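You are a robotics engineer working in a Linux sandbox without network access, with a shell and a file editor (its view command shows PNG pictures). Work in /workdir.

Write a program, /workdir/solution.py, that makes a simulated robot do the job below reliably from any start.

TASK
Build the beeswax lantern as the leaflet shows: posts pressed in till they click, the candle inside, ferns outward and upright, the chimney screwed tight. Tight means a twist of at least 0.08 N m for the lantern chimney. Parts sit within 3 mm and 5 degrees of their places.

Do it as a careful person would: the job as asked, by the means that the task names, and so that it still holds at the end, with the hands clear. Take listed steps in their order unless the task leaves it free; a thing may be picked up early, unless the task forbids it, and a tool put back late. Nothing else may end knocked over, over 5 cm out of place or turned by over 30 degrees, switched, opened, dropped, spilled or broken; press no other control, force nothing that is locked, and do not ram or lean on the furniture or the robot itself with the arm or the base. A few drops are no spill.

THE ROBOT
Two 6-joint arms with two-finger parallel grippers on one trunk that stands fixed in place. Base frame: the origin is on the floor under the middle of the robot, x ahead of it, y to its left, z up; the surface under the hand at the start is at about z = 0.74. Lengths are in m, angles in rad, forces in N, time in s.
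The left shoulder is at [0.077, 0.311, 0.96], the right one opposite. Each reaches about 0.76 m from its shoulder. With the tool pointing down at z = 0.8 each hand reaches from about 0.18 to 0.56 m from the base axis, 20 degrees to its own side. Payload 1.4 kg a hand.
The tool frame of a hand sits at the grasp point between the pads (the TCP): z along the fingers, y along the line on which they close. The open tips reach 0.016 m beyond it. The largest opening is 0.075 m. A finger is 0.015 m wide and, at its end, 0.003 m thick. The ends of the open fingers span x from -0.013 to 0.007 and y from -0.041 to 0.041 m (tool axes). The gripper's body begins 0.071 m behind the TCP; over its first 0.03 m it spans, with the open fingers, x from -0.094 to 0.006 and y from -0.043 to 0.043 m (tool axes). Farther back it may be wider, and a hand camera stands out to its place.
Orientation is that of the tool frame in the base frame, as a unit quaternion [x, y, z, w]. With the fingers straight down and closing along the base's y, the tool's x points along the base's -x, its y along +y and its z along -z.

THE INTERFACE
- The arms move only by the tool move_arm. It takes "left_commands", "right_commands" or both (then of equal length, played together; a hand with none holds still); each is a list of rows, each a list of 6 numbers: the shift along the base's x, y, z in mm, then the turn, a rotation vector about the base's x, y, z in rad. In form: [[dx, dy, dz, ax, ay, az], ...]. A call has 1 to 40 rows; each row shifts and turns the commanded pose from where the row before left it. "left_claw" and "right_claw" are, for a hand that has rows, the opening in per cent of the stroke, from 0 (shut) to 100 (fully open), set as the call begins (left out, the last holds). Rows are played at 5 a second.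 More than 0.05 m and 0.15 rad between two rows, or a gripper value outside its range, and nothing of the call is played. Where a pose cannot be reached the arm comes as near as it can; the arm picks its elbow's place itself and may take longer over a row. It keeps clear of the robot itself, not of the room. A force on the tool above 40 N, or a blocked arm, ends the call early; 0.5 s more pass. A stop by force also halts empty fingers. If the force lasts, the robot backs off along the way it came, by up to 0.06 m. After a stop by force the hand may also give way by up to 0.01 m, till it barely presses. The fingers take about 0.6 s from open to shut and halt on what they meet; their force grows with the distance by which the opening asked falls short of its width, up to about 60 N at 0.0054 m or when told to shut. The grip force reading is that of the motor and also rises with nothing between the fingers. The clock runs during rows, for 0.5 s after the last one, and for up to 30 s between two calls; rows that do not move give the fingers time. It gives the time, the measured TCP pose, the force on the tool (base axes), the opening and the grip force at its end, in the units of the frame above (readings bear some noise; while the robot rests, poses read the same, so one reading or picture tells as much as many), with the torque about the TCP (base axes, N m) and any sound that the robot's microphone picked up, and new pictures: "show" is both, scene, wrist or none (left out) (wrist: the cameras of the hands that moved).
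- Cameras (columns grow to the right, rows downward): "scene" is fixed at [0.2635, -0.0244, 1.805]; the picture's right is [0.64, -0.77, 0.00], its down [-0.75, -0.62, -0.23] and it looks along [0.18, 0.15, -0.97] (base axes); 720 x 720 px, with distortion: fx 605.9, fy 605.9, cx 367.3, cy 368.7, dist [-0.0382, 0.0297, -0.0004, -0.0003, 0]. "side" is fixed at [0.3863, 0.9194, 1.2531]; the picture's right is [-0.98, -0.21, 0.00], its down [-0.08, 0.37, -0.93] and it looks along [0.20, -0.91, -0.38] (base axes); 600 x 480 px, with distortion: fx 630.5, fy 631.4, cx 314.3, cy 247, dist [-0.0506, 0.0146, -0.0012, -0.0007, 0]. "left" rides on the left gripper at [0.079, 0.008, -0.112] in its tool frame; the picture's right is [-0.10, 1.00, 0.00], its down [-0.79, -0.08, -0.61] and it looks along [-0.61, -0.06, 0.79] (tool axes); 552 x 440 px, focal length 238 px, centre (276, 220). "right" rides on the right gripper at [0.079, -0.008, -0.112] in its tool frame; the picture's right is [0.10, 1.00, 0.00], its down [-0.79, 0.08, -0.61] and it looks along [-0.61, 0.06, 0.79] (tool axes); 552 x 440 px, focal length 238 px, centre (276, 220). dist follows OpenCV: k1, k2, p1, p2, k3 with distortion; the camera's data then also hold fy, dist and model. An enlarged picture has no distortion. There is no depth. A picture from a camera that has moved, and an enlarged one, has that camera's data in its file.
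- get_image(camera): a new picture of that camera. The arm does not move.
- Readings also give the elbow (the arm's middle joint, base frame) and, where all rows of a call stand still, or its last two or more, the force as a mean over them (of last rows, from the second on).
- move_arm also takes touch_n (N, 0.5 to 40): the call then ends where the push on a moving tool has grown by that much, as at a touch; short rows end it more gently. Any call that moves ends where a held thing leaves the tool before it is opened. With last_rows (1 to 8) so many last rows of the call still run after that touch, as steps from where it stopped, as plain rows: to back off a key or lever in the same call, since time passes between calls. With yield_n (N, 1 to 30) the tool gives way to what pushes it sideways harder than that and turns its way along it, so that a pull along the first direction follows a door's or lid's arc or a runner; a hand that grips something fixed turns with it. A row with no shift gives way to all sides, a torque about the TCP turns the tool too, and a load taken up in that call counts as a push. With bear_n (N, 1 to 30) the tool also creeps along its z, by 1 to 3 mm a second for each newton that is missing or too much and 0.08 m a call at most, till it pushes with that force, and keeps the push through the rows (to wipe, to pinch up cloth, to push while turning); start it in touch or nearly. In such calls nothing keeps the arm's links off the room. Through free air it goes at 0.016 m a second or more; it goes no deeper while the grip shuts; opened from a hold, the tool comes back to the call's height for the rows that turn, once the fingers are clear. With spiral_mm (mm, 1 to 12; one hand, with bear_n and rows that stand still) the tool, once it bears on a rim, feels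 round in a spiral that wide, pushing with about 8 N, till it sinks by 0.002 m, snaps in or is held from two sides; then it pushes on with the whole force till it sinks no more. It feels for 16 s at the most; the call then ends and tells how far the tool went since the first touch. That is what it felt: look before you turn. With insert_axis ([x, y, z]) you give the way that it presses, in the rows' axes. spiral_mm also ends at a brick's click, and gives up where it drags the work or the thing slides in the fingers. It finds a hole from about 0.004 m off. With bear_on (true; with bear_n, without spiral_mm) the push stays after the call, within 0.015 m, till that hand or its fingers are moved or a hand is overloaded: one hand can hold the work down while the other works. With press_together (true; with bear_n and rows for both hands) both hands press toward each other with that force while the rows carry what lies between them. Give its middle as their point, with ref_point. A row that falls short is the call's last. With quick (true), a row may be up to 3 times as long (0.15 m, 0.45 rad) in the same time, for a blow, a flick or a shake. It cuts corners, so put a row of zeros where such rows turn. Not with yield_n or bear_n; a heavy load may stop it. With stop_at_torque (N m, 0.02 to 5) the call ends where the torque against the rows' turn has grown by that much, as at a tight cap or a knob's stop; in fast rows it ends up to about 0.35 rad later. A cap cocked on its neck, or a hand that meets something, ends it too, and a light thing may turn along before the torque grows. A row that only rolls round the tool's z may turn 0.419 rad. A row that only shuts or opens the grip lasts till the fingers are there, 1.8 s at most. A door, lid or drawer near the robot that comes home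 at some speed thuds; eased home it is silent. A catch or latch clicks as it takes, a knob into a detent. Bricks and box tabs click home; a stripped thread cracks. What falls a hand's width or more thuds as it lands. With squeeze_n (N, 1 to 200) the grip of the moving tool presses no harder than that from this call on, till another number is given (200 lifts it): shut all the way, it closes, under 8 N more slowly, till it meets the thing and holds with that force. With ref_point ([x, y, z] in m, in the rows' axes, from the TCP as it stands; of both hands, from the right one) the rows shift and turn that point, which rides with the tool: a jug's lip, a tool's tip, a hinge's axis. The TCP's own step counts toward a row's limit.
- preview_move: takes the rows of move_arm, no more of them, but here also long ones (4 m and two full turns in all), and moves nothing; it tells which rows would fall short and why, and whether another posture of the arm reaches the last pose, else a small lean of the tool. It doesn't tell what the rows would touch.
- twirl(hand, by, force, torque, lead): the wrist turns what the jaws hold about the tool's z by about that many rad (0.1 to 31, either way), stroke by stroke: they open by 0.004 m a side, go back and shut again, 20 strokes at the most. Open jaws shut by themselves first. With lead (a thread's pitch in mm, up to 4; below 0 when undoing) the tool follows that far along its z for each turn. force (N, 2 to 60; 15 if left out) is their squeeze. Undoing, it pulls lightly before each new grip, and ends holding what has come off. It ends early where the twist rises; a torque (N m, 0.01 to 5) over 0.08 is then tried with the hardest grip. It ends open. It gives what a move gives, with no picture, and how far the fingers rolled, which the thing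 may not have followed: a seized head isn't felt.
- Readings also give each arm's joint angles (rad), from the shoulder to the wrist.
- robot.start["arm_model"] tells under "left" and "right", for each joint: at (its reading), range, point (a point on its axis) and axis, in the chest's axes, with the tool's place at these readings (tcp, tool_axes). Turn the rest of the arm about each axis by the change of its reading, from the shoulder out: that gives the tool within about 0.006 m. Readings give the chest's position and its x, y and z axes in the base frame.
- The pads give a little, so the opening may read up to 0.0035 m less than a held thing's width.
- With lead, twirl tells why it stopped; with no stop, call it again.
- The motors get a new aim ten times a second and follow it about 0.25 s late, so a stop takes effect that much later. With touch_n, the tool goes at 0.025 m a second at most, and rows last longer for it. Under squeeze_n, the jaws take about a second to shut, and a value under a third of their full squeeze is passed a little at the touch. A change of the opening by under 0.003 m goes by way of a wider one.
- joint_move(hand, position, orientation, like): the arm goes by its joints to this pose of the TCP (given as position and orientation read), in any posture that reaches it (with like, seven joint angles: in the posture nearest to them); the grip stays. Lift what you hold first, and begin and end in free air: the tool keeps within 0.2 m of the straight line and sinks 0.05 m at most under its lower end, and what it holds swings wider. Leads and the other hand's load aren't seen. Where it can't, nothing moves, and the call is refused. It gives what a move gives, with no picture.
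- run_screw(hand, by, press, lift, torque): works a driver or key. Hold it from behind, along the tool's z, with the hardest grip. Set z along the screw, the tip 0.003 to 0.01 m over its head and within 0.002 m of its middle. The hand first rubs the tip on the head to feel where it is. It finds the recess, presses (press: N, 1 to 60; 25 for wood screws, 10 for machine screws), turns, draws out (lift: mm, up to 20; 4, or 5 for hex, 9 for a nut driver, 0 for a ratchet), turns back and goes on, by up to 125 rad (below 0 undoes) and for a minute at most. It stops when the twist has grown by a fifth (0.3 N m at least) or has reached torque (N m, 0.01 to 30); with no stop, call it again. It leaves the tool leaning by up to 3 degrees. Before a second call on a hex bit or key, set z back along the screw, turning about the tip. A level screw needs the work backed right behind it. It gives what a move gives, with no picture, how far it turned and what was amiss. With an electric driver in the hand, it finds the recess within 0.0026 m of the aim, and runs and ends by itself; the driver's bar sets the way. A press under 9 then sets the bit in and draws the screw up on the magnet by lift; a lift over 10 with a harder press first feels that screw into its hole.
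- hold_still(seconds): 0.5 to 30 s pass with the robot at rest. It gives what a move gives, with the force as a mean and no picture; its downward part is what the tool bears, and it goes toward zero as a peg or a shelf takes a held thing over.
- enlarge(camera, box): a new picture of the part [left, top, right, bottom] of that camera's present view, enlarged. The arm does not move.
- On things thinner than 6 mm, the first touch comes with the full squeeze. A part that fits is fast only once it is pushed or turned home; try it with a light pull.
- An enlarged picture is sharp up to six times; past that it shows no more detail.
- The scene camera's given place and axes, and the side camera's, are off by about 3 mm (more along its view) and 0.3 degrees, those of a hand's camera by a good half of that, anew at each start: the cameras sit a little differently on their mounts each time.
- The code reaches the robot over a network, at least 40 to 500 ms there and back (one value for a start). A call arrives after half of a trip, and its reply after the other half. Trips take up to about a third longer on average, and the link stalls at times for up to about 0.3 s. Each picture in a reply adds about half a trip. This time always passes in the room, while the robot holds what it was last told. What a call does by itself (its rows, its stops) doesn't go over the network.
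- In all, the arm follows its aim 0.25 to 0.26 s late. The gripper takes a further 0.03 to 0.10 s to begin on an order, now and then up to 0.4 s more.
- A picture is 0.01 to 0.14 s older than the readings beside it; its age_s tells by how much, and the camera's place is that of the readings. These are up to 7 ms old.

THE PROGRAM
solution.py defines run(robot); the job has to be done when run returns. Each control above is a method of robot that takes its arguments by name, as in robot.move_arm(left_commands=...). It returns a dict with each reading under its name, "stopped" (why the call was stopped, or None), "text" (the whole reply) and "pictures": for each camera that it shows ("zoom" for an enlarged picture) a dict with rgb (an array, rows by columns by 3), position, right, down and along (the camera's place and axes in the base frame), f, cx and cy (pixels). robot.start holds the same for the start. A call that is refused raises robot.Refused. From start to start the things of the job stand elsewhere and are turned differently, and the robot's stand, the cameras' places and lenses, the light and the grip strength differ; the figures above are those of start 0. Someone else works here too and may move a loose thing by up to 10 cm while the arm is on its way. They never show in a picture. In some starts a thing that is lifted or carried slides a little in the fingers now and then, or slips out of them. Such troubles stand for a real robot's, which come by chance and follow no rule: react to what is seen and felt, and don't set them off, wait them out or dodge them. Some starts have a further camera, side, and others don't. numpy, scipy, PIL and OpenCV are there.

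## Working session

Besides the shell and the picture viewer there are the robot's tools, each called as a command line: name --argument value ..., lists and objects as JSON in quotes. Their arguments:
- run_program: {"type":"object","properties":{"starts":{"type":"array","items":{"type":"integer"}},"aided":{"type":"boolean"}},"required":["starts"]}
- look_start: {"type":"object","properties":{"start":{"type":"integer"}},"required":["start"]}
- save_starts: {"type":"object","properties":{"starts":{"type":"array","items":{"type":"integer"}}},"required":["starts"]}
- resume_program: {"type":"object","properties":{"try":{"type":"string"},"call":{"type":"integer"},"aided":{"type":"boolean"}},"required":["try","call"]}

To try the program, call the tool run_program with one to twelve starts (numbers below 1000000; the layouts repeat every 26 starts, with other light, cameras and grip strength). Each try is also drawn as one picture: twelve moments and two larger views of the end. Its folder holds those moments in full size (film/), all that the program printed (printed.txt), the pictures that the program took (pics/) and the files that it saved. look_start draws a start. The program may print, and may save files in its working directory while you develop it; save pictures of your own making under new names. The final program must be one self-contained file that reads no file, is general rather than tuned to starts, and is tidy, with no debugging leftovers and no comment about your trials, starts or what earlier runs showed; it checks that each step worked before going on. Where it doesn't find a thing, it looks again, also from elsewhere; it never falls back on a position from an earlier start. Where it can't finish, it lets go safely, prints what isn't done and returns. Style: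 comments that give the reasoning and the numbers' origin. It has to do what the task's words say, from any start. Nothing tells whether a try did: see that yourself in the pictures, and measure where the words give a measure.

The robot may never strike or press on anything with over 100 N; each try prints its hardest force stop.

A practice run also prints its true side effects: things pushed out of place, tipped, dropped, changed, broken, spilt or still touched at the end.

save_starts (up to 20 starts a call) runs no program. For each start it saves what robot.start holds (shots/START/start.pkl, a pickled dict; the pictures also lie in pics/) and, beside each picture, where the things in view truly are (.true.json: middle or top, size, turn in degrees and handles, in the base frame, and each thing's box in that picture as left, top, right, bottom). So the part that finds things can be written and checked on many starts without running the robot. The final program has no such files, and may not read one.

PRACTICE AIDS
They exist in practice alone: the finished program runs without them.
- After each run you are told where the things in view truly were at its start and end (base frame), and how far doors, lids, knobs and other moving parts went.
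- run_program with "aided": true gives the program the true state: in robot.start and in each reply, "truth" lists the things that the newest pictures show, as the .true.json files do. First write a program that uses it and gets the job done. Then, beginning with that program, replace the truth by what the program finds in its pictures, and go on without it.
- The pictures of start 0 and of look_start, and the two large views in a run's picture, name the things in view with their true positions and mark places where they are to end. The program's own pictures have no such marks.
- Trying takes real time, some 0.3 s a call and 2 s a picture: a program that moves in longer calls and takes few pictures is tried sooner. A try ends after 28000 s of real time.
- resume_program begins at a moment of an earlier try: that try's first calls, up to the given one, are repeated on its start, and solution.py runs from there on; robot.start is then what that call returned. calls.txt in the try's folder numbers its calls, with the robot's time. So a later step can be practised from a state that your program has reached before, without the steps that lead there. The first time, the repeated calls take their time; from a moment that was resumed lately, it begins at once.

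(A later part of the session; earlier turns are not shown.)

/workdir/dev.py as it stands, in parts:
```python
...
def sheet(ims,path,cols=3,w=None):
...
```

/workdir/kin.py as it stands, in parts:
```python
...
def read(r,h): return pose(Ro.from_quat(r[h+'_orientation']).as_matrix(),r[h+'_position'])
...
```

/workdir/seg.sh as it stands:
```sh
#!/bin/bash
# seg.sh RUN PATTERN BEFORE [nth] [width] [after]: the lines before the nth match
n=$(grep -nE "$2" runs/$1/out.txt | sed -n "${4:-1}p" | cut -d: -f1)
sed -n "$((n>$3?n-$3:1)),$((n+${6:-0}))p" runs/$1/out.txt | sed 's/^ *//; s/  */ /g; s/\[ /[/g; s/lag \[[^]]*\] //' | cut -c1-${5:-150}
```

```bash
cd /workdir && sed -n 261,500p src/70_work.py
```

```text
        """
        obstacles = Obstacles(self.apart_from(thing), table=False)
        symmetry, best = turns(SYMMETRY[thing.kind]), (np.inf,)
        held = thing.parent in self.hands
        for hand, grip in [(thing.parent, thing.parent.grip)] if held else itertools.product(self.hands, grips):
            if grip.cost >= best[0]:
                continue
            skin, heights = gripper_skin(grip.opening), (max(grip.dip, grip.rise), 0)
            pick = (0.0, np.eye(4)) if held else cheapest(
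                (self.strain(hand, thing.world() @ turn @ grip.tool, heights, skin, obstacles), turn) for turn in symmetry)
            if pick[0] + grip.cost < best[0]:
                skin = gripper_skin(grip.release)
                place = cheapest((self.strain(hand, seat.world() @ grip.tool, (height, 0), skin, obstacles) + seat.cost, seat)
                                 for seat in seats)
                best = cheapest([best, (pick[0] + place[0] + grip.cost, hand, grip, pick[1], place[-1])])
        return best

    def reach_for(self, hand, thing, grip):
        """Brings the open fingers round a thing, looking from afar and from close by."""
        def grasp(height):
            return up(thing.world() @ grip.tool, height)

        self.park(self.other(hand))
        self.travel(hand, grasp(grip.dip + 0.01) @ shift(z=-0.03), claw=grip.opening)
        self.look(hand, thing)
        hand.glide(grasp(grip.dip))
        self.look(hand, thing)
        hand.steer(hand, grasp(grip.dip), GRASP_TOLERANCE)
        hand.glide(grasp(0), step=0.004)
        hand.steer(hand, grasp(0), GRASP_TOLERANCE, tries=4)

    def pinch(self, hand, thing, grip, squeeze=200, claw=0.0):
        hand.wait(6, claw=claw, squeeze_n=squeeze)
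        # The pads give by up to 3.5 mm.
        if not max(0.0015, grip.width - 0.0045) < hand.opening < grip.width + 0.004:
            self.let_go(hand, grip)
            raise Trouble("the fingers missed the %s" % thing.kind)

    def take(self, hand, thing, grip):
        self.reach_for(hand, thing, grip)
        self.pinch(hand, thing, grip)
        thing.attach(hand)
        # The fingers bring it to their middle.
        thing.T = shift(y=-(thing.T @ grip.tool)[1, 3]) @ thing.T
        hand.held, hand.grip, hand.span, hand.clicked = thing, grip, hand.opening, False
        hand.glide(up(hand.T, grip.rise), step=0.004)

    def let_go(self, hand, grip, rise=True):
        """Takes the strain off, opens and rises."""
        hand.play([hand.q] * 2)
        for thing in self.things:
            if thing.parent is hand:
                thing.attach(None)
        hand.held = None
        hand.wait(3, claw=grip.release)
        if rise:
            hand.glide(up(hand.T, grip.dip + 0.004), step=0.005)

    def free_spots(self, thing, keep_clear=()):
        """Places on the table where a thing may wait, within easy reach of a hand."""
        obstacles = Obstacles(self.apart_from(thing, *self.all("trunk")) + list(keep_clear), table=False)
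        radius, here = abs(thing.shape.points[:, :2]).max(), thing.world()[:3, 3]
        grid = np.array(list(itertools.product(np.arange(max(self.front_edge + radius + 0.03, 0.26), 0.65, 0.02),
                                               np.arange(-0.44, 0.45, 0.02), [TABLE + 0.01])))
        room = obstacles.distances(grid, 0.2) - radius * 1.2
        spots = []
        for name in SIDE:
            costs = (((norm(grid - shoulder(name), axis=1) - 0.5) / 0.1) ** 2 + norm(grid - here, axis=1)
                     + np.maximum(0, 1 - room / 0.06) ** 2 * 2 + np.where(room < 0.02, np.inf, 0))
            for _ in range(8):
                k = costs.argmin()
                spots += [Seat(standing(*grid[k, :2], bearing(name, grid[k]) + turn), None, costs[k]) for turn in (0, -0.5, 0.5)]
                costs[norm(grid - grid[k], axis=1) < 0.05] = np.inf
        return spots

    def set_aside(self, thing, grips, keep_clear=()):
        """Carries a thing to a free spot from which it is easy to take."""
        cost, *plan = self.choose(thing, grips, self.free_spots(thing, keep_clear), 0.03)
        if cost == np.inf:
            raise Trouble("the %s is out of reach" % thing.kind)
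        hand, grip, turn, spot = plan
        if not hand.held:
            thing.T = thing.T @ turn
            self.take(hand, thing, grip)
        self.travel(hand, up(spot.T, 0.03) @ inverse(thing.T))
        # The soft arm takes up the 6 mm by which it aims too low.
        self.lower(hand, spot, 0.004, 0.004)
        self.lower(hand, spot, -0.006)
        self.let_go(hand, grip)
        thing.T, thing.doubt = standing(*thing.T[:2, 3], yaw_of(thing.T)), surveyed(thing)

    def fetch(self, thing, grips, seats, height):
        """Takes a thing so that it can go to one of the seats; one that is too far for that is first brought nearer."""
        cost, *plan = self.choose(thing, grips, seats, height)
        if cost > AWKWARD and thing.kind in CUES:
            self.set_aside(thing, grips)
            cost, *plan = self.choose(thing, grips, seats, height)
        if cost == np.inf:
            raise Trouble("the %s can't be brought to its place" % thing.kind)
        hand, grip, turn, seat = plan
        if not hand.held:
            thing.T = thing.T @ turn
            self.take(hand, thing, grip)
        return hand, seat

    def drag(self, thing, grips, goal, force, down, claw):
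        """Slides a thing over the table to a pose, against about `force` N of friction.

        The fingers go to the opening `claw`, to pinch it or to spread in a hollow, and press it `down`.
        """
        obstacles = Obstacles([other for other in self.things if other is not thing], table=False)
        way = [between(thing.T, goal, part) for part in (0, 0.5, 1)]
        cost, *plan = cheapest(
            (grip.cost + sum(self.strain(hand, T @ grip.tool, (grip.dip, 0), gripper_skin(grip.width), obstacles) for T in way),
             hand, grip) for hand in self.hands for grip in grips)
        if cost == np.inf:
            raise Trouble("the %s can't be drawn nearer" % thing.kind)
        hand, grip = plan
        self.reach_for(hand, thing, grip)
        hand.play([hand.yielding(hand.q, DOWN * down, hand.T[:3, 3])] * 2)
        self.pinch(hand, thing, grip, claw=claw)
        thing.attach(hand)
        for _ in range(4):
            start, now = hand.T, thing.world()
            turn = wrap(yaw_of(goal) - yaw_of(now))
            if norm(goal[:2, 3] - now[:2, 3]) < 0.008 and abs(turn) < 5 * DEG:
                break
            end = standing(*goal[:2, 3], turn, 0) @ shift(*-now[:2, 3]) @ start
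            way = end[:3, 3] - start[:3, 3]
            count = max(3, math.ceil(max(norm(way) / 0.006, abs(turn) / 0.04)))
            # The friction, at a mean radius of 0.053 m, is shared between sliding and turning.
            drive = np.append(way, 0.053 * turn) / math.hypot(norm(way), 0.053 * turn) * force
            path = []
            for k in range(count + 1):
                T, push = between(start, end, k / count), drive * min(1, (k + 1) / 4)
                path.append(hand.yielding(hand.joints_for(T)[0], push[:3] + DOWN * down, T[:3, 3], UPRIGHT * 0.053 * push[3]))
            hand.play(path + path[-1:])
            force *= 1.2
        self.let_go(hand, grip)
        thing.T, thing.doubt = standing(*thing.T[:2, 3], yaw_of(thing.T)), NUDGED
        self.withdraw(hand)
        self.look(hand, thing)

    def sight(self, hand, seat, mouth):
        """Measures the held part in the hand, and the hand over the seat."""
        part, root = hand.held, seat.lineage()[-1]
        half = abs(part.shape.points[:, :2]).max(0) + 0.008
        region = apply(seat.world(), [(*(half * corner), mouth + z) for corner in CORNERS for z in (-0.012, 0.025)])
        eyes = [eye for eye in (self.lookout, hand) if eye]
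        views = {eye: [eye.view(), eye.view(region, 140)] for eye in eyes}
        everything, spread = sum(views.values(), []), between_pads(part)
        joint = Fit(everything, self.family(root) + [part], self.screens(),
                    {part: spread, root: root.doubt, **{eye: eye.spread() for eye in eyes}})
        for eye in eyes:
            fit = Fit(views[eye], self.family(root), self.screens(), {eye: eye.spread(), root: root.doubt}).locate(eye)
            if fit.support()[0] < FOUND:
                joint.undo()
                raise Trouble("the %s is not where it was" % root.kind)
        fit = Fit(views[hand], [part], self.screens(), {part: spread}).locate(part)
        if self.lookout:
            # The hand's own camera has fixed it across the pads; the lookout sees it along them.
            fit = Fit(everything, [part], self.screens(), {part: between_pads(part, 0.0002)}).locate(part)
        if fit.support()[0] < FOUND:
            joint.undo()
            raise Trouble("the %s has moved in the fingers" % part.kind)
        joint.refine((0.001, 0.0007))
        for eye in eyes:
            eye.learn(joint)
        root.doubt = RESTING

    def insert(self, hand, seat, mouth, tolerance, clear):
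        """Brings the held part over its seat, whose mouth is `mouth` up, and pecks till it sinks in.

        The joints land up to a millimetre off at random, so the first pecks all aim
        at the measured place; later ones feel round it.
        """
        part, entrance = hand.held, up(seat.world(), mouth)
        self.travel(hand, up(entrance, clear) @ inverse(part.T))
        lowered = Body("hand", seat.world() @ inverse(part.T), shape=hand.shape)
        screens = self.apart_from(part) + [hand, arm_body(hand), lowered, arm_body(hand, hand.joints_for(lowered.T)[0])]
        eye, foot = self.other(hand), part.shape.points[part.shape.points[:, 2] < 0.02][::2]
        self.lookout = eye if self.vantage(eye, entrance, apply(up(entrance, 0.005), foot), None, screens, 0.75) else None
        self.sight(hand, seat, mouth)
        self.lower(hand, seat, mouth + 0.012, 0.006)
        around = [(0, 0)] * 4 + [(2, 0), (-2, 0), (0, 1.5), (0, -1.5), (0, 0), (0, 0), (3.5, 0), (-3.5, 0), (0, 2.5), (0, -2.5)]
        rim = 0.0
        for attempt, offset in enumerate(around):
            def aim(z):
                return up(seat.world(), mouth + z) @ shift(*np.multiply(offset, tolerance[:2]))

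            if attempt % 2 == 0 or abs(rim) > 0.0018:
                hand.steer(part, aim(0.005 + max(rim, 0)), np.multiply(tolerance, 2), tries=4)
                self.sight(hand, seat, mouth)
            hand.steer(part, aim(0.002), tolerance, tries=6)
            hand.steer(part, aim(-0.005), tolerance, tries=1)
            rim = self.above(hand, seat) - mouth
            if hand.clicked or rim < -min(0.0025, mouth / 2) and self.sink(hand, seat):
                return
        raise Trouble("the %s does not go in" % part.kind)

    def sink(self, hand, seat):
        """Lowers a part that has entered in growing steps, as long as it follows; else lifts it back."""
        entered, step = self.above(hand, seat), 0.006
        while self.above(hand, seat) > 0.004:
            aim = max(0.001, self.above(hand, seat) - step)
            self.lower(hand, seat, aim, 0.003)
            if not hand.clicked and (self.above(hand, seat) > aim + 0.003 or lean_of(hand.held.world()) > 0.05):
                self.lower(hand, seat, entered + 0.008, 0.004)
                return False
            step = min(0.022, step * 1.6)
        return True

    def above(self, hand, seat):
        """How high the held part is above its seat."""
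        return (inverse(seat.world()) @ hand.held.world())[2, 3]

    def lower(self, hand, seat, height, step=0.002):
        hand.glide(up(seat.world(), height) @ inverse(hand.held.T), step=step)

    def press(self, hand, seat, newtons):
        """Presses the held part down on its seat, or pulls at it if `newtons` is below 0."""
        q = hand.joints_for(up(seat.world(), self.above(hand, seat)) @ inverse(hand.held.T))[0]
        hand.play([hand.yielding(q, DOWN * newtons, hand.T[:3, 3])] * 3)

    def gauge(self, eye, part, seat):
        """How high a part stands above its seat, as a hand's camera sees it."""
        root = seat.lineage()[-1]
        views = [eye.view(), eye.view(corners_of(part))]
        free = {eye: eye.spread(), root: RESTING, part: (0.0005, 0.0005, 0.003, 0.01, 0.01, 0.01)}
        fit = Fit(views, self.family(root), self.screens(), free).locate(part)
        # Only the level edges count: an empty groove's upright ones look like a pane's.
        if fit.support([part], level=True)[0] < FOUND:
            fit.undo()
            raise Trouble("the %s is not in its place" % part.kind)
        return (inverse(seat.T) @ part.T)[2, 3]
```

```bash
cd /workdir && cat src/80_job.py
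```

```text
# ---------------------------------------------------------------------------
# The job
# ---------------------------------------------------------------------------
POSTS_TOP = BASE_HEIGHT - TENON + POST_TOP      # above the base's underside
CHIMNEY_HOME = POSTS_TOP + RING_TOP - 0.007     # its drum, 7 mm up, then lies on the roof's ring
THREAD = 0.004                                  # how much higher it stands before it is turned


def well_grips():
    return [Grip(tool_at((0, 0, BASE_HEIGHT + 0.01), tilt, heading), 0.038, 0.02, 0.012, 0, abs(tilt - 12) / 30)
            for tilt in (12, 22, 32, 42) for heading in range(0, 360, 20)]


def wall_grips():
    """On either end wall of the pane holder, 17 mm thick, with one fingertip in the empty slot behind it."""
    return [Grip(tool_at((0, end * 0.073, 0.022), tilt, heading, (-0.003, 0, 0.011)), 0.017, 0.023, 0.016, 0, tilt / 60)
            for end in (-1, 1) for tilt in (0, 15) for heading in (0, 180)]


def top_grips():
    """Both fingertips on the roof, 0.04 m short of its middle."""
    return [Grip(pose(rot_z(heading * DEG)) @ tool_at((-0.04, 0, ROOF_THICK), tilt, pad=(0.003, 0, FINGER_TIP)),
                 0.05, 0.05, 0.015, 0, tilt / 60) for tilt in (30, 40, 46, 52) for heading in range(0, 360, 15)]


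def post_grips():
    # At 13 degrees of tilt the push runs through the soft wrist joints and does not bend them.
    return [Grip(tool_at((0, 0, POST_TOP - 0.014), tilt), 2 * POST_HALF, 0.032, 0.044, 0.028, abs(tilt - 13) / 30)
            for tilt in (13, 22, 0, 32, 42)]


def candle_grips():
    near = [Grip(tool_at((0, 0, CANDLE_HEIGHT - 0.006), tilt, pad=(-0.003, 0, 0.008)), 2 * CANDLE_RADIUS, 0.058, 0.02, 0.02,
                 abs(tilt - 18) / 60) for tilt in (18, 10, 26, 34)]
    far = [Grip(tool_at((0, 0, 0.04), tilt, pad=(-0.003, 0, ahead)), 2 * CANDLE_RADIUS, 0.062, 0.018, 0.012, AWKWARD + tilt / 20)
           for tilt, ahead in ((42, 0.01), (50, 0.01), (56, 0.012), (61, 0.014), (65, 0.018), (66, 0.022))]
    return near + far


def pane_grips():
    leans = (10, -0.006), (0, -0.012), (20, 0), (-12, -0.02), (32, 0), (-25, -0.025), (45, -0.015)
    return [Grip(tool_at((along * math.cos(heading * DEG), 0, PANE_HEIGHT - 0.016), tilt, heading), PANE_THICK, 0.02, 0.038, 0.032,
                 abs(tilt - 10) / 50 + abs(along) * 10) for tilt, along in leans for heading in (0, 180)]


def roof_grips():
    """One finger goes into the ring, the other past the edge."""
    width = ROOF_HALF - RING_INNER
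    grips = []
    for tilt, side in itertools.product((15, 5, 25, 35, 45), (-1, 1)):
        height = 0.002 + 0.006 * (math.cos(tilt * DEG) + math.sin(tilt * DEG))
        tool = tool_at((0, side * (RING_INNER + width / 2), height), tilt, pad=(-0.003, 0, 0.01))
        grips.append(Grip(tool, width + 0.001, width + 0.014, 0.018, 0.025, abs(tilt - 15) / 60))
    return grips


def chimney_grips():
    near = [Grip(tool_at((0, 0, 0.017), tilt, pad=(-0.003, 0, 0.01)), 2 * CHIMNEY_RADIUS, 0.066, 0.038, 0.02, abs(tilt - 10) / 60)
            for tilt in (0, 10, 20, 30, 40)]
    far = [Grip(tool_at((0, 0, 0.018), tilt, pad=(-0.003, 0, ahead)), 2 * CHIMNEY_RADIUS, 0.068, 0.024, 0.012, AWKWARD + tilt / 20)
           for tilt, ahead in ((47, 0.01), (53, 0.013), (57, 0.018), (59, 0.023))]
    return near + far


GRIPS = {"base": well_grips(), "post": post_grips(), "candle": candle_grips(), "pane": pane_grips(),
         "roof": roof_grips(), "chimney": chimney_grips()}


class Job(Handling):
    def __init__(self, robot):
        super().__init__(robot)
        # Till they are found, the things are thought of as standing under the robot, facing it.
        for kind in CUES:
            thing = Body(kind, standing(0, 0, -90 * DEG, TABLE + 0.006 * (kind == "roof")))
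            thing.doubt = surveyed(thing)
            self.things.append(thing)
        for kind, floor in (("post", 0.008), ("pane", 0.006)):
            holder, = self.all(kind + " holder")
            self.things += [Body(kind, shift(*np.multiply(PITCH[holder.kind], k)) @ shift(z=floor), holder) for k in (-1.5, -0.5, 0.5, 1.5)]
        self.base, = self.all("base")
        self.mounted = []
        self.rack_home = None

    def look_round(self):
        self.survey()
        for hand in self.hands:
            self.inspect(hand, self.base)
            self.park(hand)

    def unmounted(self, kind):
        """The parts of a kind that are still to be mounted; one that is in a hand already comes alone."""
        parts = [part for part in self.all(kind) if part not in self.mounted]
        return [part for part in parts if part.parent in self.hands] or parts

    def vacant(self, kind, T):
        """The places that quarter turns of the base bring T to, as far as no part has taken them."""
        taken = [part.T[:2, 3] for part in self.mounted if part.kind == kind]
        return [turn @ T for turn in turns(4) if all(norm((turn @ T)[:2, 3] - p) > 0.01 for p in taken)]

    def site(self):
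        """The best pose for the base, its outlines on the way there, and the small things that stand in them.

        Screwing needs the fingers straight down, which they are only within about 0.43 m
        of a shoulder. With a corner toward the hand that sets the panes, that hand turns
        by 45 degrees for each of them.
        """
        setter, poster = (self.nearest_hand(self.all(kind)[0]).name for kind in ("pane holder", "post holder"))
        small = [thing for thing in self.things if thing.kind in ("candle", "chimney", "roof")]
        fixed = Obstacles(self.apart_from(self.base, *small), table=False)
        each = [Obstacles([thing], table=False) for thing in small]
        skin, options = self.base.shape.skin(0.02), []
        xs = np.arange(max(0.29, self.front_edge + 0.09), 0.45, 0.015)
        for x, y, skew in itertools.product(xs, np.arange(-0.21, 0.22, 0.015), (-12, 0, 12)):
            turn = wrap(bearing(setter, (x, y)) + (45 + skew) * DEG - yaw_of(self.base.T), np.pi / 2)
            cost = (((norm(shoulder(setter)[:2] - (x, y)) - 0.35) / 0.04) ** 2 + (skew / 20) ** 2
                    + max(0, (norm(shoulder(poster)[:2] - (x, y)) - 0.42) / 0.08) ** 2)
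            options.append((cost, standing(x, y, yaw_of(self.base.T) + turn)))
        best = (np.inf,)
        for cost, T in sorted(options, key=lambda option: option[0]):
            if cost > best[0]:
                break
            way = [between(self.base.T, T, part) for part in np.linspace(0.2, 1, 9)]
            swept = np.vstack([apply(P, skin) for P in way])
            # The drag strays by up to 0.015 m; round the site the fingers need 0.03 m.
            room = [min(o.distances(swept).min() - 0.015, o.clearance(T, skin) - 0.03) for o in [fixed] + each]
            in_way = [thing for thing, spare in zip(small, room[1:]) if spare < 0]
            best = cheapest([best, (cost + (min(room[0], 0) / 0.004) ** 2 + 2 * len(in_way), T, way, in_way)])
        return best[1:]

    def bring_base(self):
        """Draws the base to where both hands can work on it; it is too heavy to lift."""
        for _ in range(5):
            goal, way, in_way = self.site()
            distance, angle = gap(self.base.T, goal)
            if distance < 0.025 and angle < 10 * DEG and not in_way:
                return
            if in_way:
                self.set_aside(in_way[0], GRIPS[in_way[0].kind], [Body("base", T) for T in way])
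            else:
                self.drag(self.base, GRIPS["base"], goal, force=7.0, down=3.0, claw=0.05)
        raise Trouble("the base does not come to its site")

    def mount(self, part, seats, mouth, tolerance, forces, clear=0.028):
        """Carries a part to a seat and presses it home with growing force; a post has to click."""
        hand, seat = self.fetch(part, GRIPS[part.kind], seats, mouth + clear)
        self.insert(hand, seat, mouth, tolerance, clear)
        for newtons in forces:
            if not hand.clicked:
                self.press(hand, seat, newtons)
        if part.kind == "post":
            # One that has not taken comes 10 mm or more out of its socket at this pull.
            self.press(hand, seat, -5)
        hand.play([hand.q] * 2)
        self.sight(hand, seat, mouth)
        if self.above(hand, seat) > 0.002:
            raise Trouble("the %s is not home" % part.kind)
        self.let_go(hand, hand.grip)
        part.T, part.parent = seat.T, seat.parent
        self.mounted.append(part)
        try:
            self.gauge(self.lookout or hand, part, seat)
        except Trouble:
            pass

    def mount_post(self):
        post = self.unmounted("post")[0]
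        near = shoulder(self.nearest_hand(post).name)
        # The farthest socket comes first, so that no post stands between the hand and its work.
        socket = max(self.vacant("post", shift(SOCKET_AT, SOCKET_AT, BASE_HEIGHT - TENON)),
                     key=lambda T: norm((self.base.T @ T)[:3, 3] - near))
        seats = [Seat(socket @ turn, self.base) for turn in turns(4)]
        self.mount(post, seats, TENON, (0.0006, 0.0006, 0.0015, 0.012, 0.012, 0.02), (4, 7, 10, 14, 18))

    def mount_candle(self):
        seats = [Seat(turn @ shift(z=BASE_HEIGHT - WELL_DEPTH), self.base) for turn in turns(8)]
        self.mount(self.all("candle")[0], seats, WELL_DEPTH, (0.0006, 0.0006, 0.0015, 0.015, 0.015, 0.05), (3,), clear=0.08)

    def pairing(self):
        """The best pairing of panes and sides, the nearest pane first, each with the cost of its way."""
        panes, sides = self.unmounted("pane"), [Seat(T, self.base) for T in self.vacant("pane", shift(0, -SOCKET_AT, BASE_HEIGHT))]
        costs = np.array([[self.choose(pane, GRIPS["pane"], [side], PANE_HEIGHT + 0.03)[0] for side in sides] for pane in panes])
        order = min(itertools.permutations(range(len(sides)), len(panes)),
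                    key=lambda order: np.square(np.minimum(costs[range(len(panes)), order], 99)).sum())
        return [(row[k], pane, sides[k]) for row, pane, k in zip(costs, panes, order)]

    def slide_rack(self, goal):
        rack, = self.all("pane holder")
        self.drag(rack, wall_grips(), goal, force=1.5, down=0.5, claw=0.0)

    def bring_rack(self):
        """Draws the pane holder nearer and turns its end to the hand, as little as brings all panes within reach."""
        rack, = self.all("pane holder")
        start, obstacles = rack.T, Obstacles(self.apart_from(rack), table=False)
        away = bearing(self.nearest_hand(rack).name, start[:3, 3])
        askew, best = wrap(away - yaw_of(start) - np.pi / 2, np.pi), (np.inf,)
        for pull, share in itertools.product(np.arange(0, 0.13, 0.02), (0, 0.5, 1)):
            cost = 10 * pull + abs(askew * share)
            rack.T = standing(*start[:2, 3] - pull * rot_z(away)[:2, 0], yaw_of(start) + askew * share)
            if cost < best[0] and obstacles.clearance(rack.T, rack.shape.skin()) > 0.02:
                best = cheapest([best, (cost + max(pair[0] for pair in self.pairing()), rack.T)])
        rack.T = start
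        if len(best) == 1:
            raise Trouble("the panes are out of reach")
        if self.rack_home is None:
            self.rack_home = start
        self.slide_rack(best[1])

    def return_rack(self):
        for _ in range(3):
            rack, = self.all("pane holder")
            if self.rack_home is None or max(np.divide(gap(rack.T, self.rack_home), (0.02, 12 * DEG))) < 1:
                return
            self.slide_rack(self.rack_home)

    def mount_pane(self):
        cost, pane, side = self.pairing()[0]
        if cost > AWKWARD:
            self.bring_rack()
            cost, pane, side = self.pairing()[0]
        self.mount(pane, [side], POSTS_TOP - BASE_HEIGHT, (0.0006, 0.0004, 0.0012, 0.025, 0.014, 0.006), (3,))

    def mount_roof(self):
        seats = [Seat(turn @ shift(z=POSTS_TOP), self.base) for turn in turns(4)]
        roof, = self.all("roof")
        for _ in range(3):
            if self.choose(roof, GRIPS["roof"], seats, 0.04)[0] > AWKWARD and roof.parent is None:
                nearer = unit(shoulder(self.nearest_hand(roof).name) - roof.T[:3, 3]) * (0.045, 0.045, 0)
                self.drag(roof, top_grips(), shift(*nearer) @ roof.T, force=4.0, down=8.0, claw=0.05)
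        self.mount(roof, seats, PIN_TOP - POST_TOP, (0.0008, 0.0008, 0.0012, 0.015, 0.015, 0.01), (3, 6))

    def mount_chimney(self):
        seats = [Seat(turn @ shift(z=CHIMNEY_HOME + THREAD), self.base) for turn in turns(12)]
        self.mount(self.all("chimney")[0], seats, 0.003, (0.0006, 0.0006, 0.0012, 0.012, 0.012, 0.05), (2,))

    def screw(self):
        """Turns the chimney clockwise, stroke by stroke, till it is tight."""
        chimney, = self.all("chimney")
        hand, grip = self.nearest_hand(self.base), GRIPS["chimney"][0]
        ahead = bearing(hand.name, self.base.T[:3, 3])

        def grasp(angle):
            return standing(*self.base.T[:2, 3], ahead + angle, chimney.world()[2, 3]) @ grip.tool

        chimney.T = inverse(self.base.T) @ grasp(0) @ inverse(grip.tool)
        self.reach_for(hand, chimney, grip)
        angle, tight = 0.0, False
        for _ in range(12):
            hand.follow([hand.joints_for(grasp(a))[0] for a in np.linspace(angle, 0.9, 14)])
            hand.steer(hand, grasp(0.9), (0.0007, 0.0007, 0.001, 0.01, 0.01, 0.05))
            # With this squeeze the pads slip at about 0.4 N m, before the lantern turns on the table.
            self.pinch(hand, chimney, grip, squeeze=10)
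            angle, twist = 0.9, 0.0
            while angle > -0.9 and not tight:
                step = 0.2 if twist < 0.11 else 0.03
                hand.follow([hand.yielding(hand.joints_for(grasp(a))[0], DOWN * 1.5, hand.T[:3, 3])
                             for a in np.linspace(angle, angle - step, 4)[1:]])
                angle, twist = angle - step, hand.reply[hand.name + "_torque"][2]
                # The joints' friction adds up to 0.1 N m to the reading.
                tight = twist > 0.27
            self.let_go(hand, grip, rise=tight)
            if tight:
                break
        self.inspect(self.other(hand), chimney)
        if not tight or self.gauge(self.other(hand), chimney, Seat(shift(z=CHIMNEY_HOME), self.base)) > 0.0015:
            raise Trouble("the chimney is not tight")

    def attempt(self, step):
        """Does a step; after any trouble it draws back, looks at the whole table and tries anew."""
        for failures in range(5):
            try:
                if failures:
                    for hand in self.hands:
                        self.withdraw(hand)
                    self.survey()
                return step()
            except Trouble as trouble:
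                last = trouble
        raise last

    def steps(self):
        return ([self.look_round, self.bring_base] + [self.mount_post] * 4 + [self.mount_candle] + [self.mount_pane] * 4
                + [self.return_rack, self.mount_roof, self.mount_chimney, self.screw])


def run(robot):
    job = Job(robot)
    try:
        for step in job.steps():
            job.attempt(step)
    except Trouble as trouble:
        print("Not done:", trouble)
    for hand in job.hands:
        job.park(hand)
```

```bash
cd /workdir && cat > build.sh <<'EOF'
#!/bin/bash
# build.sh [target]: joins src/*.py into one file
cat src/*.py | python3 -c "
import sys,re
s=sys.stdin.read()
s=re.sub(r'\n{4,}','\n\n\n',s).rstrip()+'\n'
open('${1:-solution.py}','w').write(s)"
python3 -m py_compile ${1:-solution.py} && wc ${1:-solution.py}
EOF
chmod +x build.sh; ./build.sh /tmp/final.py; ls runs | tail -8; ls runs/028_start126 | head -30; cat dev.py t25.py; nproc; free -g
```

```text
  2084  12156 100091 /tmp/final.py
023_start7
024_start7
025_start7
027_start7
028_start105
028_start110
028_start117
028_start126
calls.txt
film
film.png
fit001.jpg
fit001.pkl
fit002.jpg
fit002.pkl
fit003.jpg
fit003.pkl
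fit004.jpg
fit004.pkl
fit005.jpg
fit005.pkl
fit006.jpg
fit006.pkl
fit007.jpg
fit007.pkl
fit008.jpg
fit008.pkl
fit009.jpg
fit009.pkl
fit010.jpg
fit010.pkl
fit011.jpg
fit011.pkl
fit012.jpg
fit012.pkl
fit013.jpg
fit013.pkl
fit014.jpg
"""Development helpers (never part of the final program)."""
import pickle, json, glob, os, time
import numpy as np, cv2
from scipy.spatial.transform import Rotation as Ro
np.set_printoptions(precision=4,suppress=True,linewidth=170)
class Log:
    """Wraps the robot and keeps every call with its reply."""
    def __init__(s,robot):
        s.r=robot; s.start=robot.start; s.Refused=robot.Refused; s.n=0; s.f=open('log.pkl','wb'); s.tag=''
        s.dump('start',{},robot.start)
    def dump(s,name,kw,r):
        q={k:v for k,v in r.items() if k!='pictures'}
        q['pictures']={c:{k:v for k,v in p.items() if k!='rgb'} for c,p in r.get('pictures',{}).items()}
        pickle.dump((s.n,name,kw,q,s.tag),s.f); s.f.flush()
    def __getattr__(s,name):
        def call(**kw):
            r=getattr(s.r,name)(**kw); s.n+=1; s.dump(name,kw,r); return r
        return call
def load(run):
    out=[]
    with open(f'{run}/log.pkl','rb') as f:
        while True:
            try: out.append(pickle.load(f))
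            except EOFError: break
    return out
def pic(path):
    path=path.replace('.png','')
    p=json.load(open(path+'.json'))
    for k in('position','right','down','along','dist'):
        if k in p: p[k]=np.array(p[k])
    p['rgb']=cv2.imread(path+'.png')[:,:,::-1].copy()
    return p
def sheet(ims,path,cols=3,w=None):
    ims=[cv2.imread(i) if isinstance(i,str) else i for i in ims]
    if w: ims=[cv2.resize(i,(w,int(round(i.shape[0]*w/i.shape[1]))),interpolation=cv2.INTER_AREA) for i in ims]
    H=max(i.shape[0] for i in ims);W=max(i.shape[1] for i in ims)
    rows=(len(ims)+cols-1)//cols
    o=np.zeros((H*rows,W*cols,3),np.uint8)
    for k,i in enumerate(ims): o[k//cols*H:k//cols*H+i.shape[0],k%cols*W:k%cols*W+i.shape[1]]=i
    cv2.imwrite(path,o)
"""offline feasibility"""
from aid import *
import sys
class Fake:
    class Refused(Exception): pass
    def joint_move(s,**k): raise s.Refused()
    def __init__(s,i): s.start=pickle.load(open('/workdir/shots/%d/start.pkl'%i,'rb')); s.n=0
def job(i):
    j=Job(Fake(i)); d={}
    for k in (i%26+26,i%26):
        for x in s2.truth(k): d[NAMES.get(x['name'],x['name'])]=x
    for t in j.things:
        if t.kind in CUES and t.kind in d:
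            x=d[t.kind]; t.T=standing(*x['centre'][:2],x['yaw']*DEG,x['centre'][2]-x['size'][2]/2)
    p=j.robot.start['pictures']['scene']; c=Chart(View(p,Frame(camera_pose(p)))); j.front_edge=c.front_edge(); j.things.append(Body('leaflet',c.leaflet()))
    return j
def tilt(g): return np.degrees(np.arccos(-g.tool[2,2]))
def say(r): return 'inf' if r[0]==np.inf else '%.1f%s%d'%(r[0],r[1].name[0],round(tilt(r[2])))
EYE=os.environ.get('EYE')
if __name__=='__main__':
  for i in map(int,sys.argv[1:]):
    t0=time.time(); j=job(i); out='%2d '%i
    goal,way,inway=j.site(); out+='site %.2f %.2f %s|'%(*goal[:2,3],[t.kind for t in inway] or '')
    for t in inway:
        r=j.choose(t,GRIPS[t.kind],j.free_spots(t,[Body('base',T) for T in way]),0.03); out+=' aside '+say(r)
        if len(r)>1: t.T=r[4].T
    ob=Obstacles(j.apart_from(j.base),table=False); w=[between(j.base.T,goal,p) for p in(0,.5,1)]
    out+=' drag '+say(cheapest((g.cost+sum(j.strain(h,T@g.tool,(g.dip,0),gripper_skin(0.04),ob) for T in w),h,g) for h in j.hands for g in GRIPS['base']))
    j.base.T=goal
    def mount(part,seats,mouth,tol,forces,clear=0.028):
        global out
        r=j.choose(part,GRIPS[part.kind],seats,mouth+clear); out+=' '+say(r)
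        if r[0]>AWKWARD and part.kind in CUES:
            a=j.choose(part,GRIPS[part.kind],j.free_spots(part),0.03); out+='>'+say(a)
            if len(a)>1:
                part.T=a[4].T; r=j.choose(part,GRIPS[part.kind],seats,mouth+clear); out+='>'+say(r)
        seat=r[4] if len(r)>1 else seats[0]
        if len(r)>1 and EYE:
            h=r[1]; par,T0=part.parent,part.T; part.parent,part.T,h.held=h,inverse(r[2].tool),part; h.opening=r[2].width; h.shape=gripper_shape(h.opening)
            try: j.insert(h,seat,mouth,tol,clear)
            except StopIteration:
                e=j.lookout
                if e is None: out+='(NO EYE)'
                else: d=e.camera.world()[:3,3]-up(seat.world(),mouth)[:3,3]; out+='(%.0f %.1f)'%(norm(d)*100,abs(unit(d)@seat.world()[:3,1]))
            h.held=None
        part.T,part.parent=seat.T,j.base; j.mounted.append(part)
    def travel(h,T,claw=None): h.note_joints(h.joints_for(T)[0])
    def sight(*a): raise StopIteration
    def drag(t,grips,goal,**k):
        global out
        ob=Obstacles([o for o in j.things if o is not t],table=False); w=[between(t.T,goal,p) for p in(0,.5,1)]
        out+=' DRAG %.0fmm %.0fdeg '%(gap(t.T,goal)[0]*1000,gap(t.T,goal)[1]/DEG)+say(cheapest((g.cost+sum(j.strain(h,T@g.tool,(g.dip,0),gripper_skin(g.width),ob) for T in w),h,g) for h in j.hands for g in grips)); t.T=goal
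    j.travel=travel; j.sight=sight; j.drag=drag
    j.mount=mount; last=None
    for st in j.steps()[2:-1]:
        if st!=last: out+=' |'+st.__name__[6:8]
        last=st
        try: st()
        except Trouble as e: out+=' !!'+str(e)
    print(out,'%.0fs'%(time.time()-t0),flush=True)
2
               total        used        free      shared  buff/cache   available
Mem:               3           0           3           0           0           3
Swap:              0           0           0
```

View /workdir/start0/pics/000_scene.png

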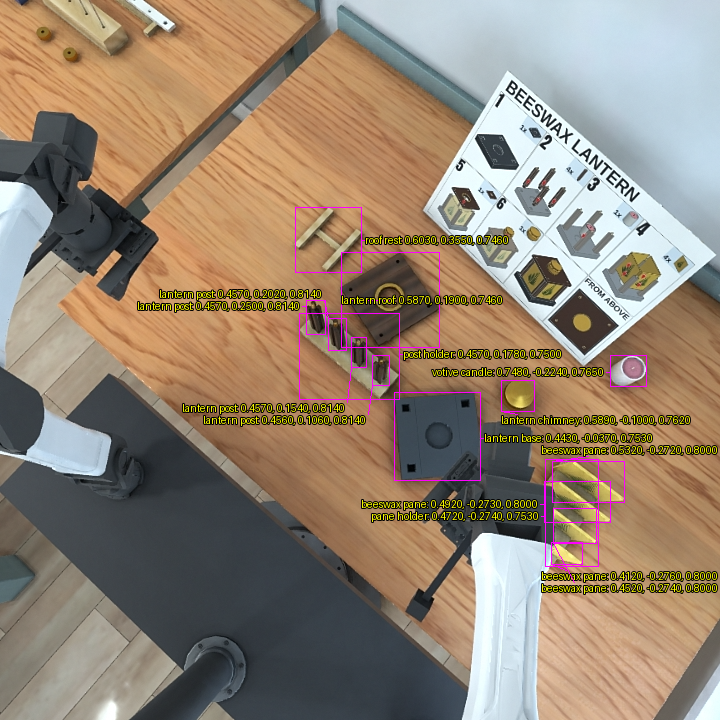

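```bash
cd /workdir && grep -n "bring_rack" runs/028_start126/out.txt | head; ./seg.sh 028_start126 "> bring_rack" 1 1 190 75
```

```text
840:    > bring_rack() #591
881:    > bring_rack() #616
919:    > bring_rack() #635
> mount_pane() #591
> bring_rack() #591
> slide_rack([495 -349 740]) #591
> drag(pane holder,.,[495 -349 740]) #591
> reach_for(right,pane holder,grip(tilt -0)) #591
> travel(left,[166 527 1020]) #591
#592 l [165.2 525.6 1020.9] F [0.4 -0.5 -1.4] w 0.0752 0.2 
> travel(right,[431 -385 829]) #592
#593 r claw 0.023 [429.7 -387.5 830.9] F [0.2 0.1 0.7] w 0.0228 0.1 
> look(right,pane holder) #593
fit 201 locate pane holder 0.92/127 pane 0.80/258 | hand [-0.1, -0.0, 0.2, 3.2, -1.8, -0.1] pane holder [-0.7, -0.4, 0.0, 0.9, 0.5, -3.0]
#596 r [428.6 -385.2 787.4] F [0.2 0.2 1.9] w 0.0228 0.1 
> look(right,pane holder) #596
fit 202 locate pane holder 0.83/129 pane 0.73/164 | hand [-0.1, -0.2, 0.3, 1.5, 0.2, 0.1] pane holder [-0.2, 0.4, 0.1, 1.2, -0.2, 0.3]
steer True 5 [-0.9 0.3 -0.1 2.7 -0.7 -1.6]
#604 r [429.7 -384.3 782.8] F [-0.3 -0.7 6.3] w 0.0227 0.1 
steer False 4 [0.7 0.9 -8.1 -16.6 3.7 -3.2]
#609 r [430.7 -383.6 784. ] F [-0.9 0. 0.3] w 0.0227 0.0 
> pinch(right,pane holder,grip(tilt -0)) #609
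#610 r claw 0.000 [430.6 -383.6 783.7] F [-2.1 0.9 1.8] w 0.0002 42.0 
> let_go(right,grip(tilt -0)) #610
#611 r [430.9 -383.7 784.4] F [-0.8 -0.3 -0.5] w 0.0002 41.8 
#612 r claw 0.023 [430.8 -383.3 784.5] F [-1.8 1.3 0. ] w 0.0229 0.1 
#613 r [429.4 -383. 801.8] F [-0.2 0.1 -0.8] w 0.0229 0.1 
!! TROUBLE the fingers missed the pane holder
!! TROUBLE the fingers missed the pane holder
!! TROUBLE the fingers missed the pane holder
!! TROUBLE the fingers missed the pane holder
!! TROUBLE the fingers missed the pane holder
> withdraw(left) #613
> withdraw(right) #613
#614 r [428.1 -382.6 809.4] F [0.5 0.2 -0.9] w 0.0229 0.1 
> survey() #614
> travel(right,[166 -527 1020]) #614
#615 r [165.6 -525.6 1019.4] F [1.5 -1. 1.3] w 0.0229 0.0 
MATCH base 0.77 [325 -54 741] -94
MATCH roof 0.9 [647 346 744] -77
MATCH chimney 0.71 [639 84 740] -90
MATCH pane holder 0.81 [497 -346 740] -58
MATCH post holder 0.84 [454 190 740] -71
FIND roof rest 0.39 [237 599 740] -90
> mount_pane() #616
> bring_rack() #616
> slide_rack([494 -348 740]) #616
> drag(pane holder,.,[494 -348 740]) #616
> reach_for(right,pane holder,grip(tilt -0)) #616
> travel(right,[430 -385 829]) #616
#617 r claw 0.023 [429.5 -384.1 828. ] F [-2.6 0.3 1.1] w 0.0229 0.1 
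> look(right,pane holder) #617
fit 203 locate pane holder 0.90/127 pane 0.80/256 | hand [0.0, -0.1, 0.5, 0.5, 0.5, -0.1] pane holder [0.3, 0.9, 0.0, -0.0, -0.1, -3.9]
#620 r [430.9 -384.6 790. ] F [1. 0.1 0.8] w 0.0229 0.0 
> look(right,pane holder) #620
fit 204 locate pane holder 0.84/129 pane 0.76/169 | hand [-0.0, 0.1, -0.1, 0.3, 0.5, 0.0] pane holder [-0.0, -0.1, -0.0, 0.3, -0.6, -0.1]
#623 r [430.5 -384.5 782.7] F [-1.5 0.5 6.3] w 0.0229 0.0 
steer False 4 [-0.5 0.9 -8.6 -13. 3.2 0.6]
#628 r [430.9 -383.3 783.1] F [0.5 0.2 1.6] w 0.023 0.1 
> pinch(right,pane holder,grip(tilt -0)) #628
#629 r claw 0.000 [432.8 -383.9 783.6] F [-0.5 -0.1 -0.1] w 0.0 41.5 
> let_go(right,grip(tilt -0)) #629
#630 r [432.2 -384.5 783.7] F [0.3 1. -0.2] w 0.0 41.7 
#631 r claw 0.023 [432.8 -384.2 783.7] F [-0.3 0.2 -0.2] w 0.0229 0.0 
#632 r [430.5 -384.3 800.5] F [-0.3 -0.1 -1.6] w 0.0229 0.2 
!! TROUBLE the fingers missed the pane holder
!! TROUBLE the fingers missed the pane holder
!! TROUBLE the fingers missed the pane holder
!! TROUBLE the fingers missed the pane holder
!! TROUBLE the fingers missed the pane holder
> withdraw(left) #632
> withdraw(right) #632
#633 r [428.1 -383.6 807.3] F [-0.7 -0.6 -1.2] w 0.0229 0.1 
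> survey() #633
> travel(right,[166 -527 1020]) #633
#634 r [165.2 -527.7 1021.4] F [1.1 -1.6 1.6] w 0.0229 0.0 
MATCH base 0.77 [325 -54 741] -94
MATCH roof 0.91 [647 346 744] -77
MATCH chimney 0.71 [639 84 740] -90
MATCH pane holder 0.8 [498 -346 740] -58
```

```bash
cd /workdir && ./seg.sh 028_start126 "> bring_rack" 0 3 170 62; python3 - <<'EOF'
import cv2
from dev import sheet
sheet(['runs/028_start126/fit202.jpg','runs/028_start126/fit206.jpg'],'v/a.jpg',1,1500)
EOF
```

```text
> bring_rack() #635
> slide_rack([495 -348 740]) #635
> drag(pane holder,.,[495 -348 740]) #635
> reach_for(right,pane holder,grip(tilt -0)) #635
> travel(right,[431 -384 829]) #635
#636 r claw 0.023 [431.3 -383. 829.7] F [-2.1 0.9 -0.2] w 0.0229 0.1 
> look(right,pane holder) #636
fit 205 locate pane holder 0.91/127 pane 0.80/262 | hand [-0.0, -0.1, 0.0, 1.4, -0.3, 0.0] pane holder [-0.4, 0.9, 0.0, 0.5, 0.1, 1.8]
#639 r [431.8 -383.2 789.3] F [-0.2 -0.3 0.8] w 0.0229 0.1 
> look(right,pane holder) #639
fit 206 locate pane holder 0.83/129 pane 0.76/170 | hand [0.2, 0.0, -0.0, -0.2, 0.4, -0.2] pane holder [0.4, -0.1, -0.0, -0.2, -0.4, -1.0]
#642 r [432.1 -383.9 773. ] F [0.6 -0.3 0.8] w 0.0229 0.0 
#643 r [432.1 -383.9 772.7] F [0. 0.7 0. ] w 0.0229 0.0 
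> pinch(right,pane holder,grip(tilt -0)) #643
#644 r claw 0.000 [433.1 -384. 773. ] F [-0.5 -0.9 0.3] w 0.0165 54.1 
#645 r [424.4 -361.6 772.5] F [3.9 -3. 1.5] w 0.0165 53.5 
> let_go(right,grip(tilt -0)) #645
#646 r [424.4 -361.6 772.5] F [-0.9 0.4 0. ] w 0.0165 54.2 
#647 r claw 0.023 [424.4 -361.6 772.5] F [-0.7 -0.1 0.5] w 0.0227 0.0 
#648 r [425.4 -362.1 792.6] F [0.8 -0.3 -0.7] w 0.0227 0.1 
> withdraw(right) #648
#649 r [423.7 -361.6 810.3] F [0.2 0.2 -1. ] w 0.0227 0.0 
> look(right,pane holder) #649
fit 207 locate pane holder 0.72/125 pane 0.46/222 | hand [0.0, -0.0, 0.8, -2.3, 3.9, 0.1] pane holder [1.4, 1.0, 0.3, -5.3, -6.2, -1.8]
fit 208 locate pane holder 0.69/125 pane 0.46/221 | hand [0.0, -0.0, 0.8, -2.5, 3.9, 0.1] pane holder [1.4, 1.0, 0.3, -5.7, -6.3, -2.6]
fit 209 locate pane holder 0.69/125 pane 0.46/221 | hand [0.0, -0.0, 0.8, -2.5, 3.9, 0.1] pane holder [1.4, 1.0, 0.3, -5.7, -6.3, -2.6]
> mount(pane,.,0.11,(0.0006,0.0004,0.0012,0.025,0.014,0.006),(3)) #651
> fetch(pane,.,.,0.138) #651
> take(right,pane,grip(tilt 10)) #651
> reach_for(right,pane,grip(tilt 10)) #651
> travel(right,[519 -354 916]) #651
#652 r claw 0.020 [517.9 -355.1 917.2] F [1.3 -0.8 -0.5] w 0.0195 0.1 
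> look(right,pane) #652
fit 210 locate pane holder 0.78/153 pane 0.59/394 | hand [-0.9, -0.9, -0.8, -1.6, 0.4, 0.5] pane [-0.3, 0.3, -0.0, -1.5, -0.7, -4.6] pane holder [0.9, -1.3, -0.3, 2.9, 0.
fit 211 locate pane holder 0.78/153 pane 0.59/394 | hand [-0.9, -0.9, -0.8, -1.7, 0.4, 0.5] pane [-0.3, 0.3, -0.0, -1.5, -0.7, -4.6] pane holder [0.9, -1.3, -0.3, 2.9, 0.
fit 212 locate pane holder 0.79/153 pane 0.60/390 | hand [-0.2, -0.0, -0.9, -1.8, 0.7, 0.4] pane [-0.2, -0.6, -0.0, -10.7, 1.6, -11.5] pane holder [1.6, -2.3, -0.3, 2.6, 
!! TROUBLE the pane is not where it was
!! TROUBLE the pane is not where it was
!! TROUBLE the pane is not where it was
!! TROUBLE the pane is not where it was
!! TROUBLE the pane is not where it was
!! TROUBLE the pane is not where it was
> withdraw(left) #654
> withdraw(right) #654
> survey() #654
> travel(right,[166 -527 1020]) #654
#655 r [165.5 -525.9 1020.6] F [0.8 -0.7 0.5] w 0.0195 0.0 
MATCH base 0.77 [325 -54 741] -94
MATCH roof 0.91 [647 346 744] -77
MATCH chimney 0.71 [639 84 740] -90
MATCH pane holder 0.63 [497 -347 740] -77
MATCH post holder 0.84 [454 190 740] -71
FIND roof rest 0.39 [237 599 740] -90
> mount_pane() #656
> mount(pane,.,0.11,(0.0006,0.0004,0.0012,0.025,0.014,0.006),(3)) #656
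> fetch(pane,.,.,0.138) #656
> take(right,pane,grip(tilt 10)) #656
> reach_for(right,pane,grip(tilt 10)) #656
> travel(right,[519 -354 916]) #656
#657 r claw 0.020 [517.9 -353.2 917.6] F [-3.3 -0.2 -1.2] w 0.0195 0.1 
> look(right,pane) #657
fit 213 locate pane holder 0.78/153 pane 0.56/388 | hand [-0.5, -0.2, -1.2, -3.3, 0.6, 0.7] pane [-0.4, 0.2, -0.0, -1.1, -0.9, -3.9] pane holder [1.4, -2.2, -0.1, 1.3, 0.
fit 214 locate pane holder 0.78/153 pane 0.57/382 | hand [-0.5, -0.2, -1.2, -3.1, 0.9, 0.6] pane [1.4, -0.7, -0.0, -10.4, 1.3, -13.7] pane holder [1.5, -2.2, -0.1, 1.2, 0
```

View /workdir/v/a.jpg

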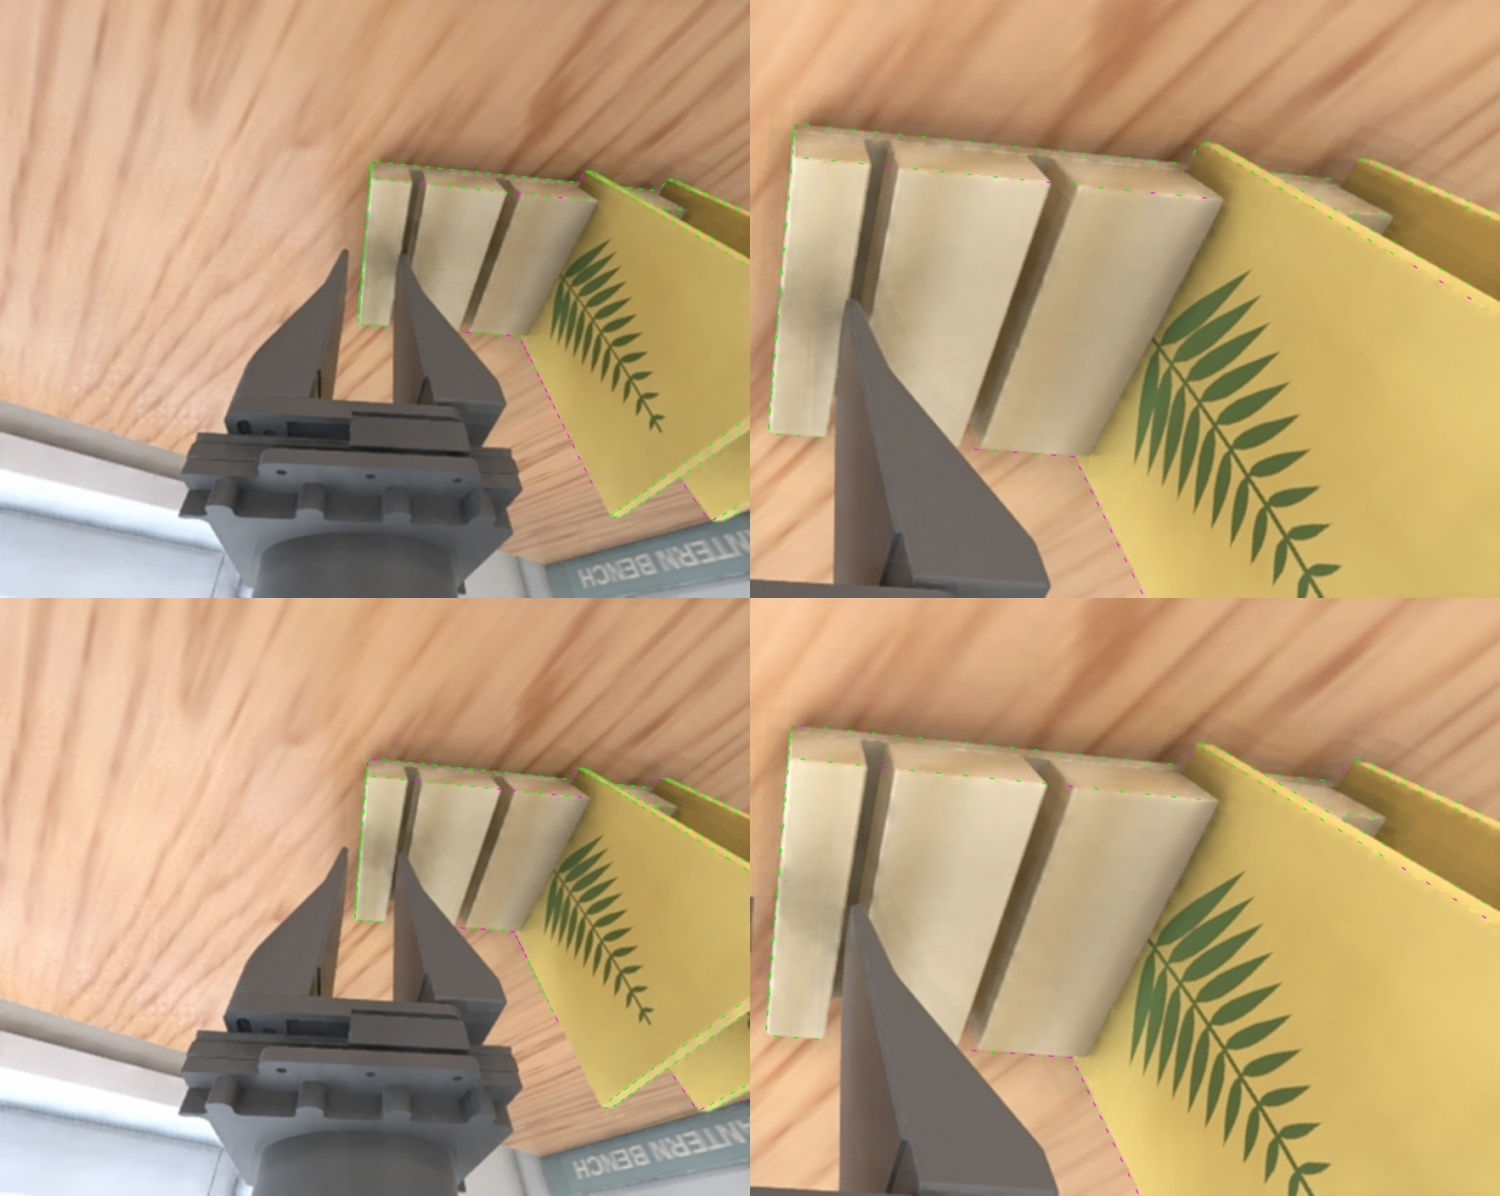

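```bash
cd /workdir && python3 - <<'EOF'
import cv2
from dev import sheet
sheet(['runs/028_start126/fit207.jpg','runs/028_start126/fit210.jpg'],'v/a.jpg',1,1400)
EOF
grep -n "^64[3-9] " runs/028_start126/calls.txt | cut -c1-400
```

```text
643:643 1128.3 s move_arm
644:644 1130.3 s move_arm
645:645 1133.1 s move_arm
646:646 1134.1 s move_arm
647:647 1135.3 s move_arm
648:648 1137.1 s move_arm
649:649 1139.1 s move_arm
```

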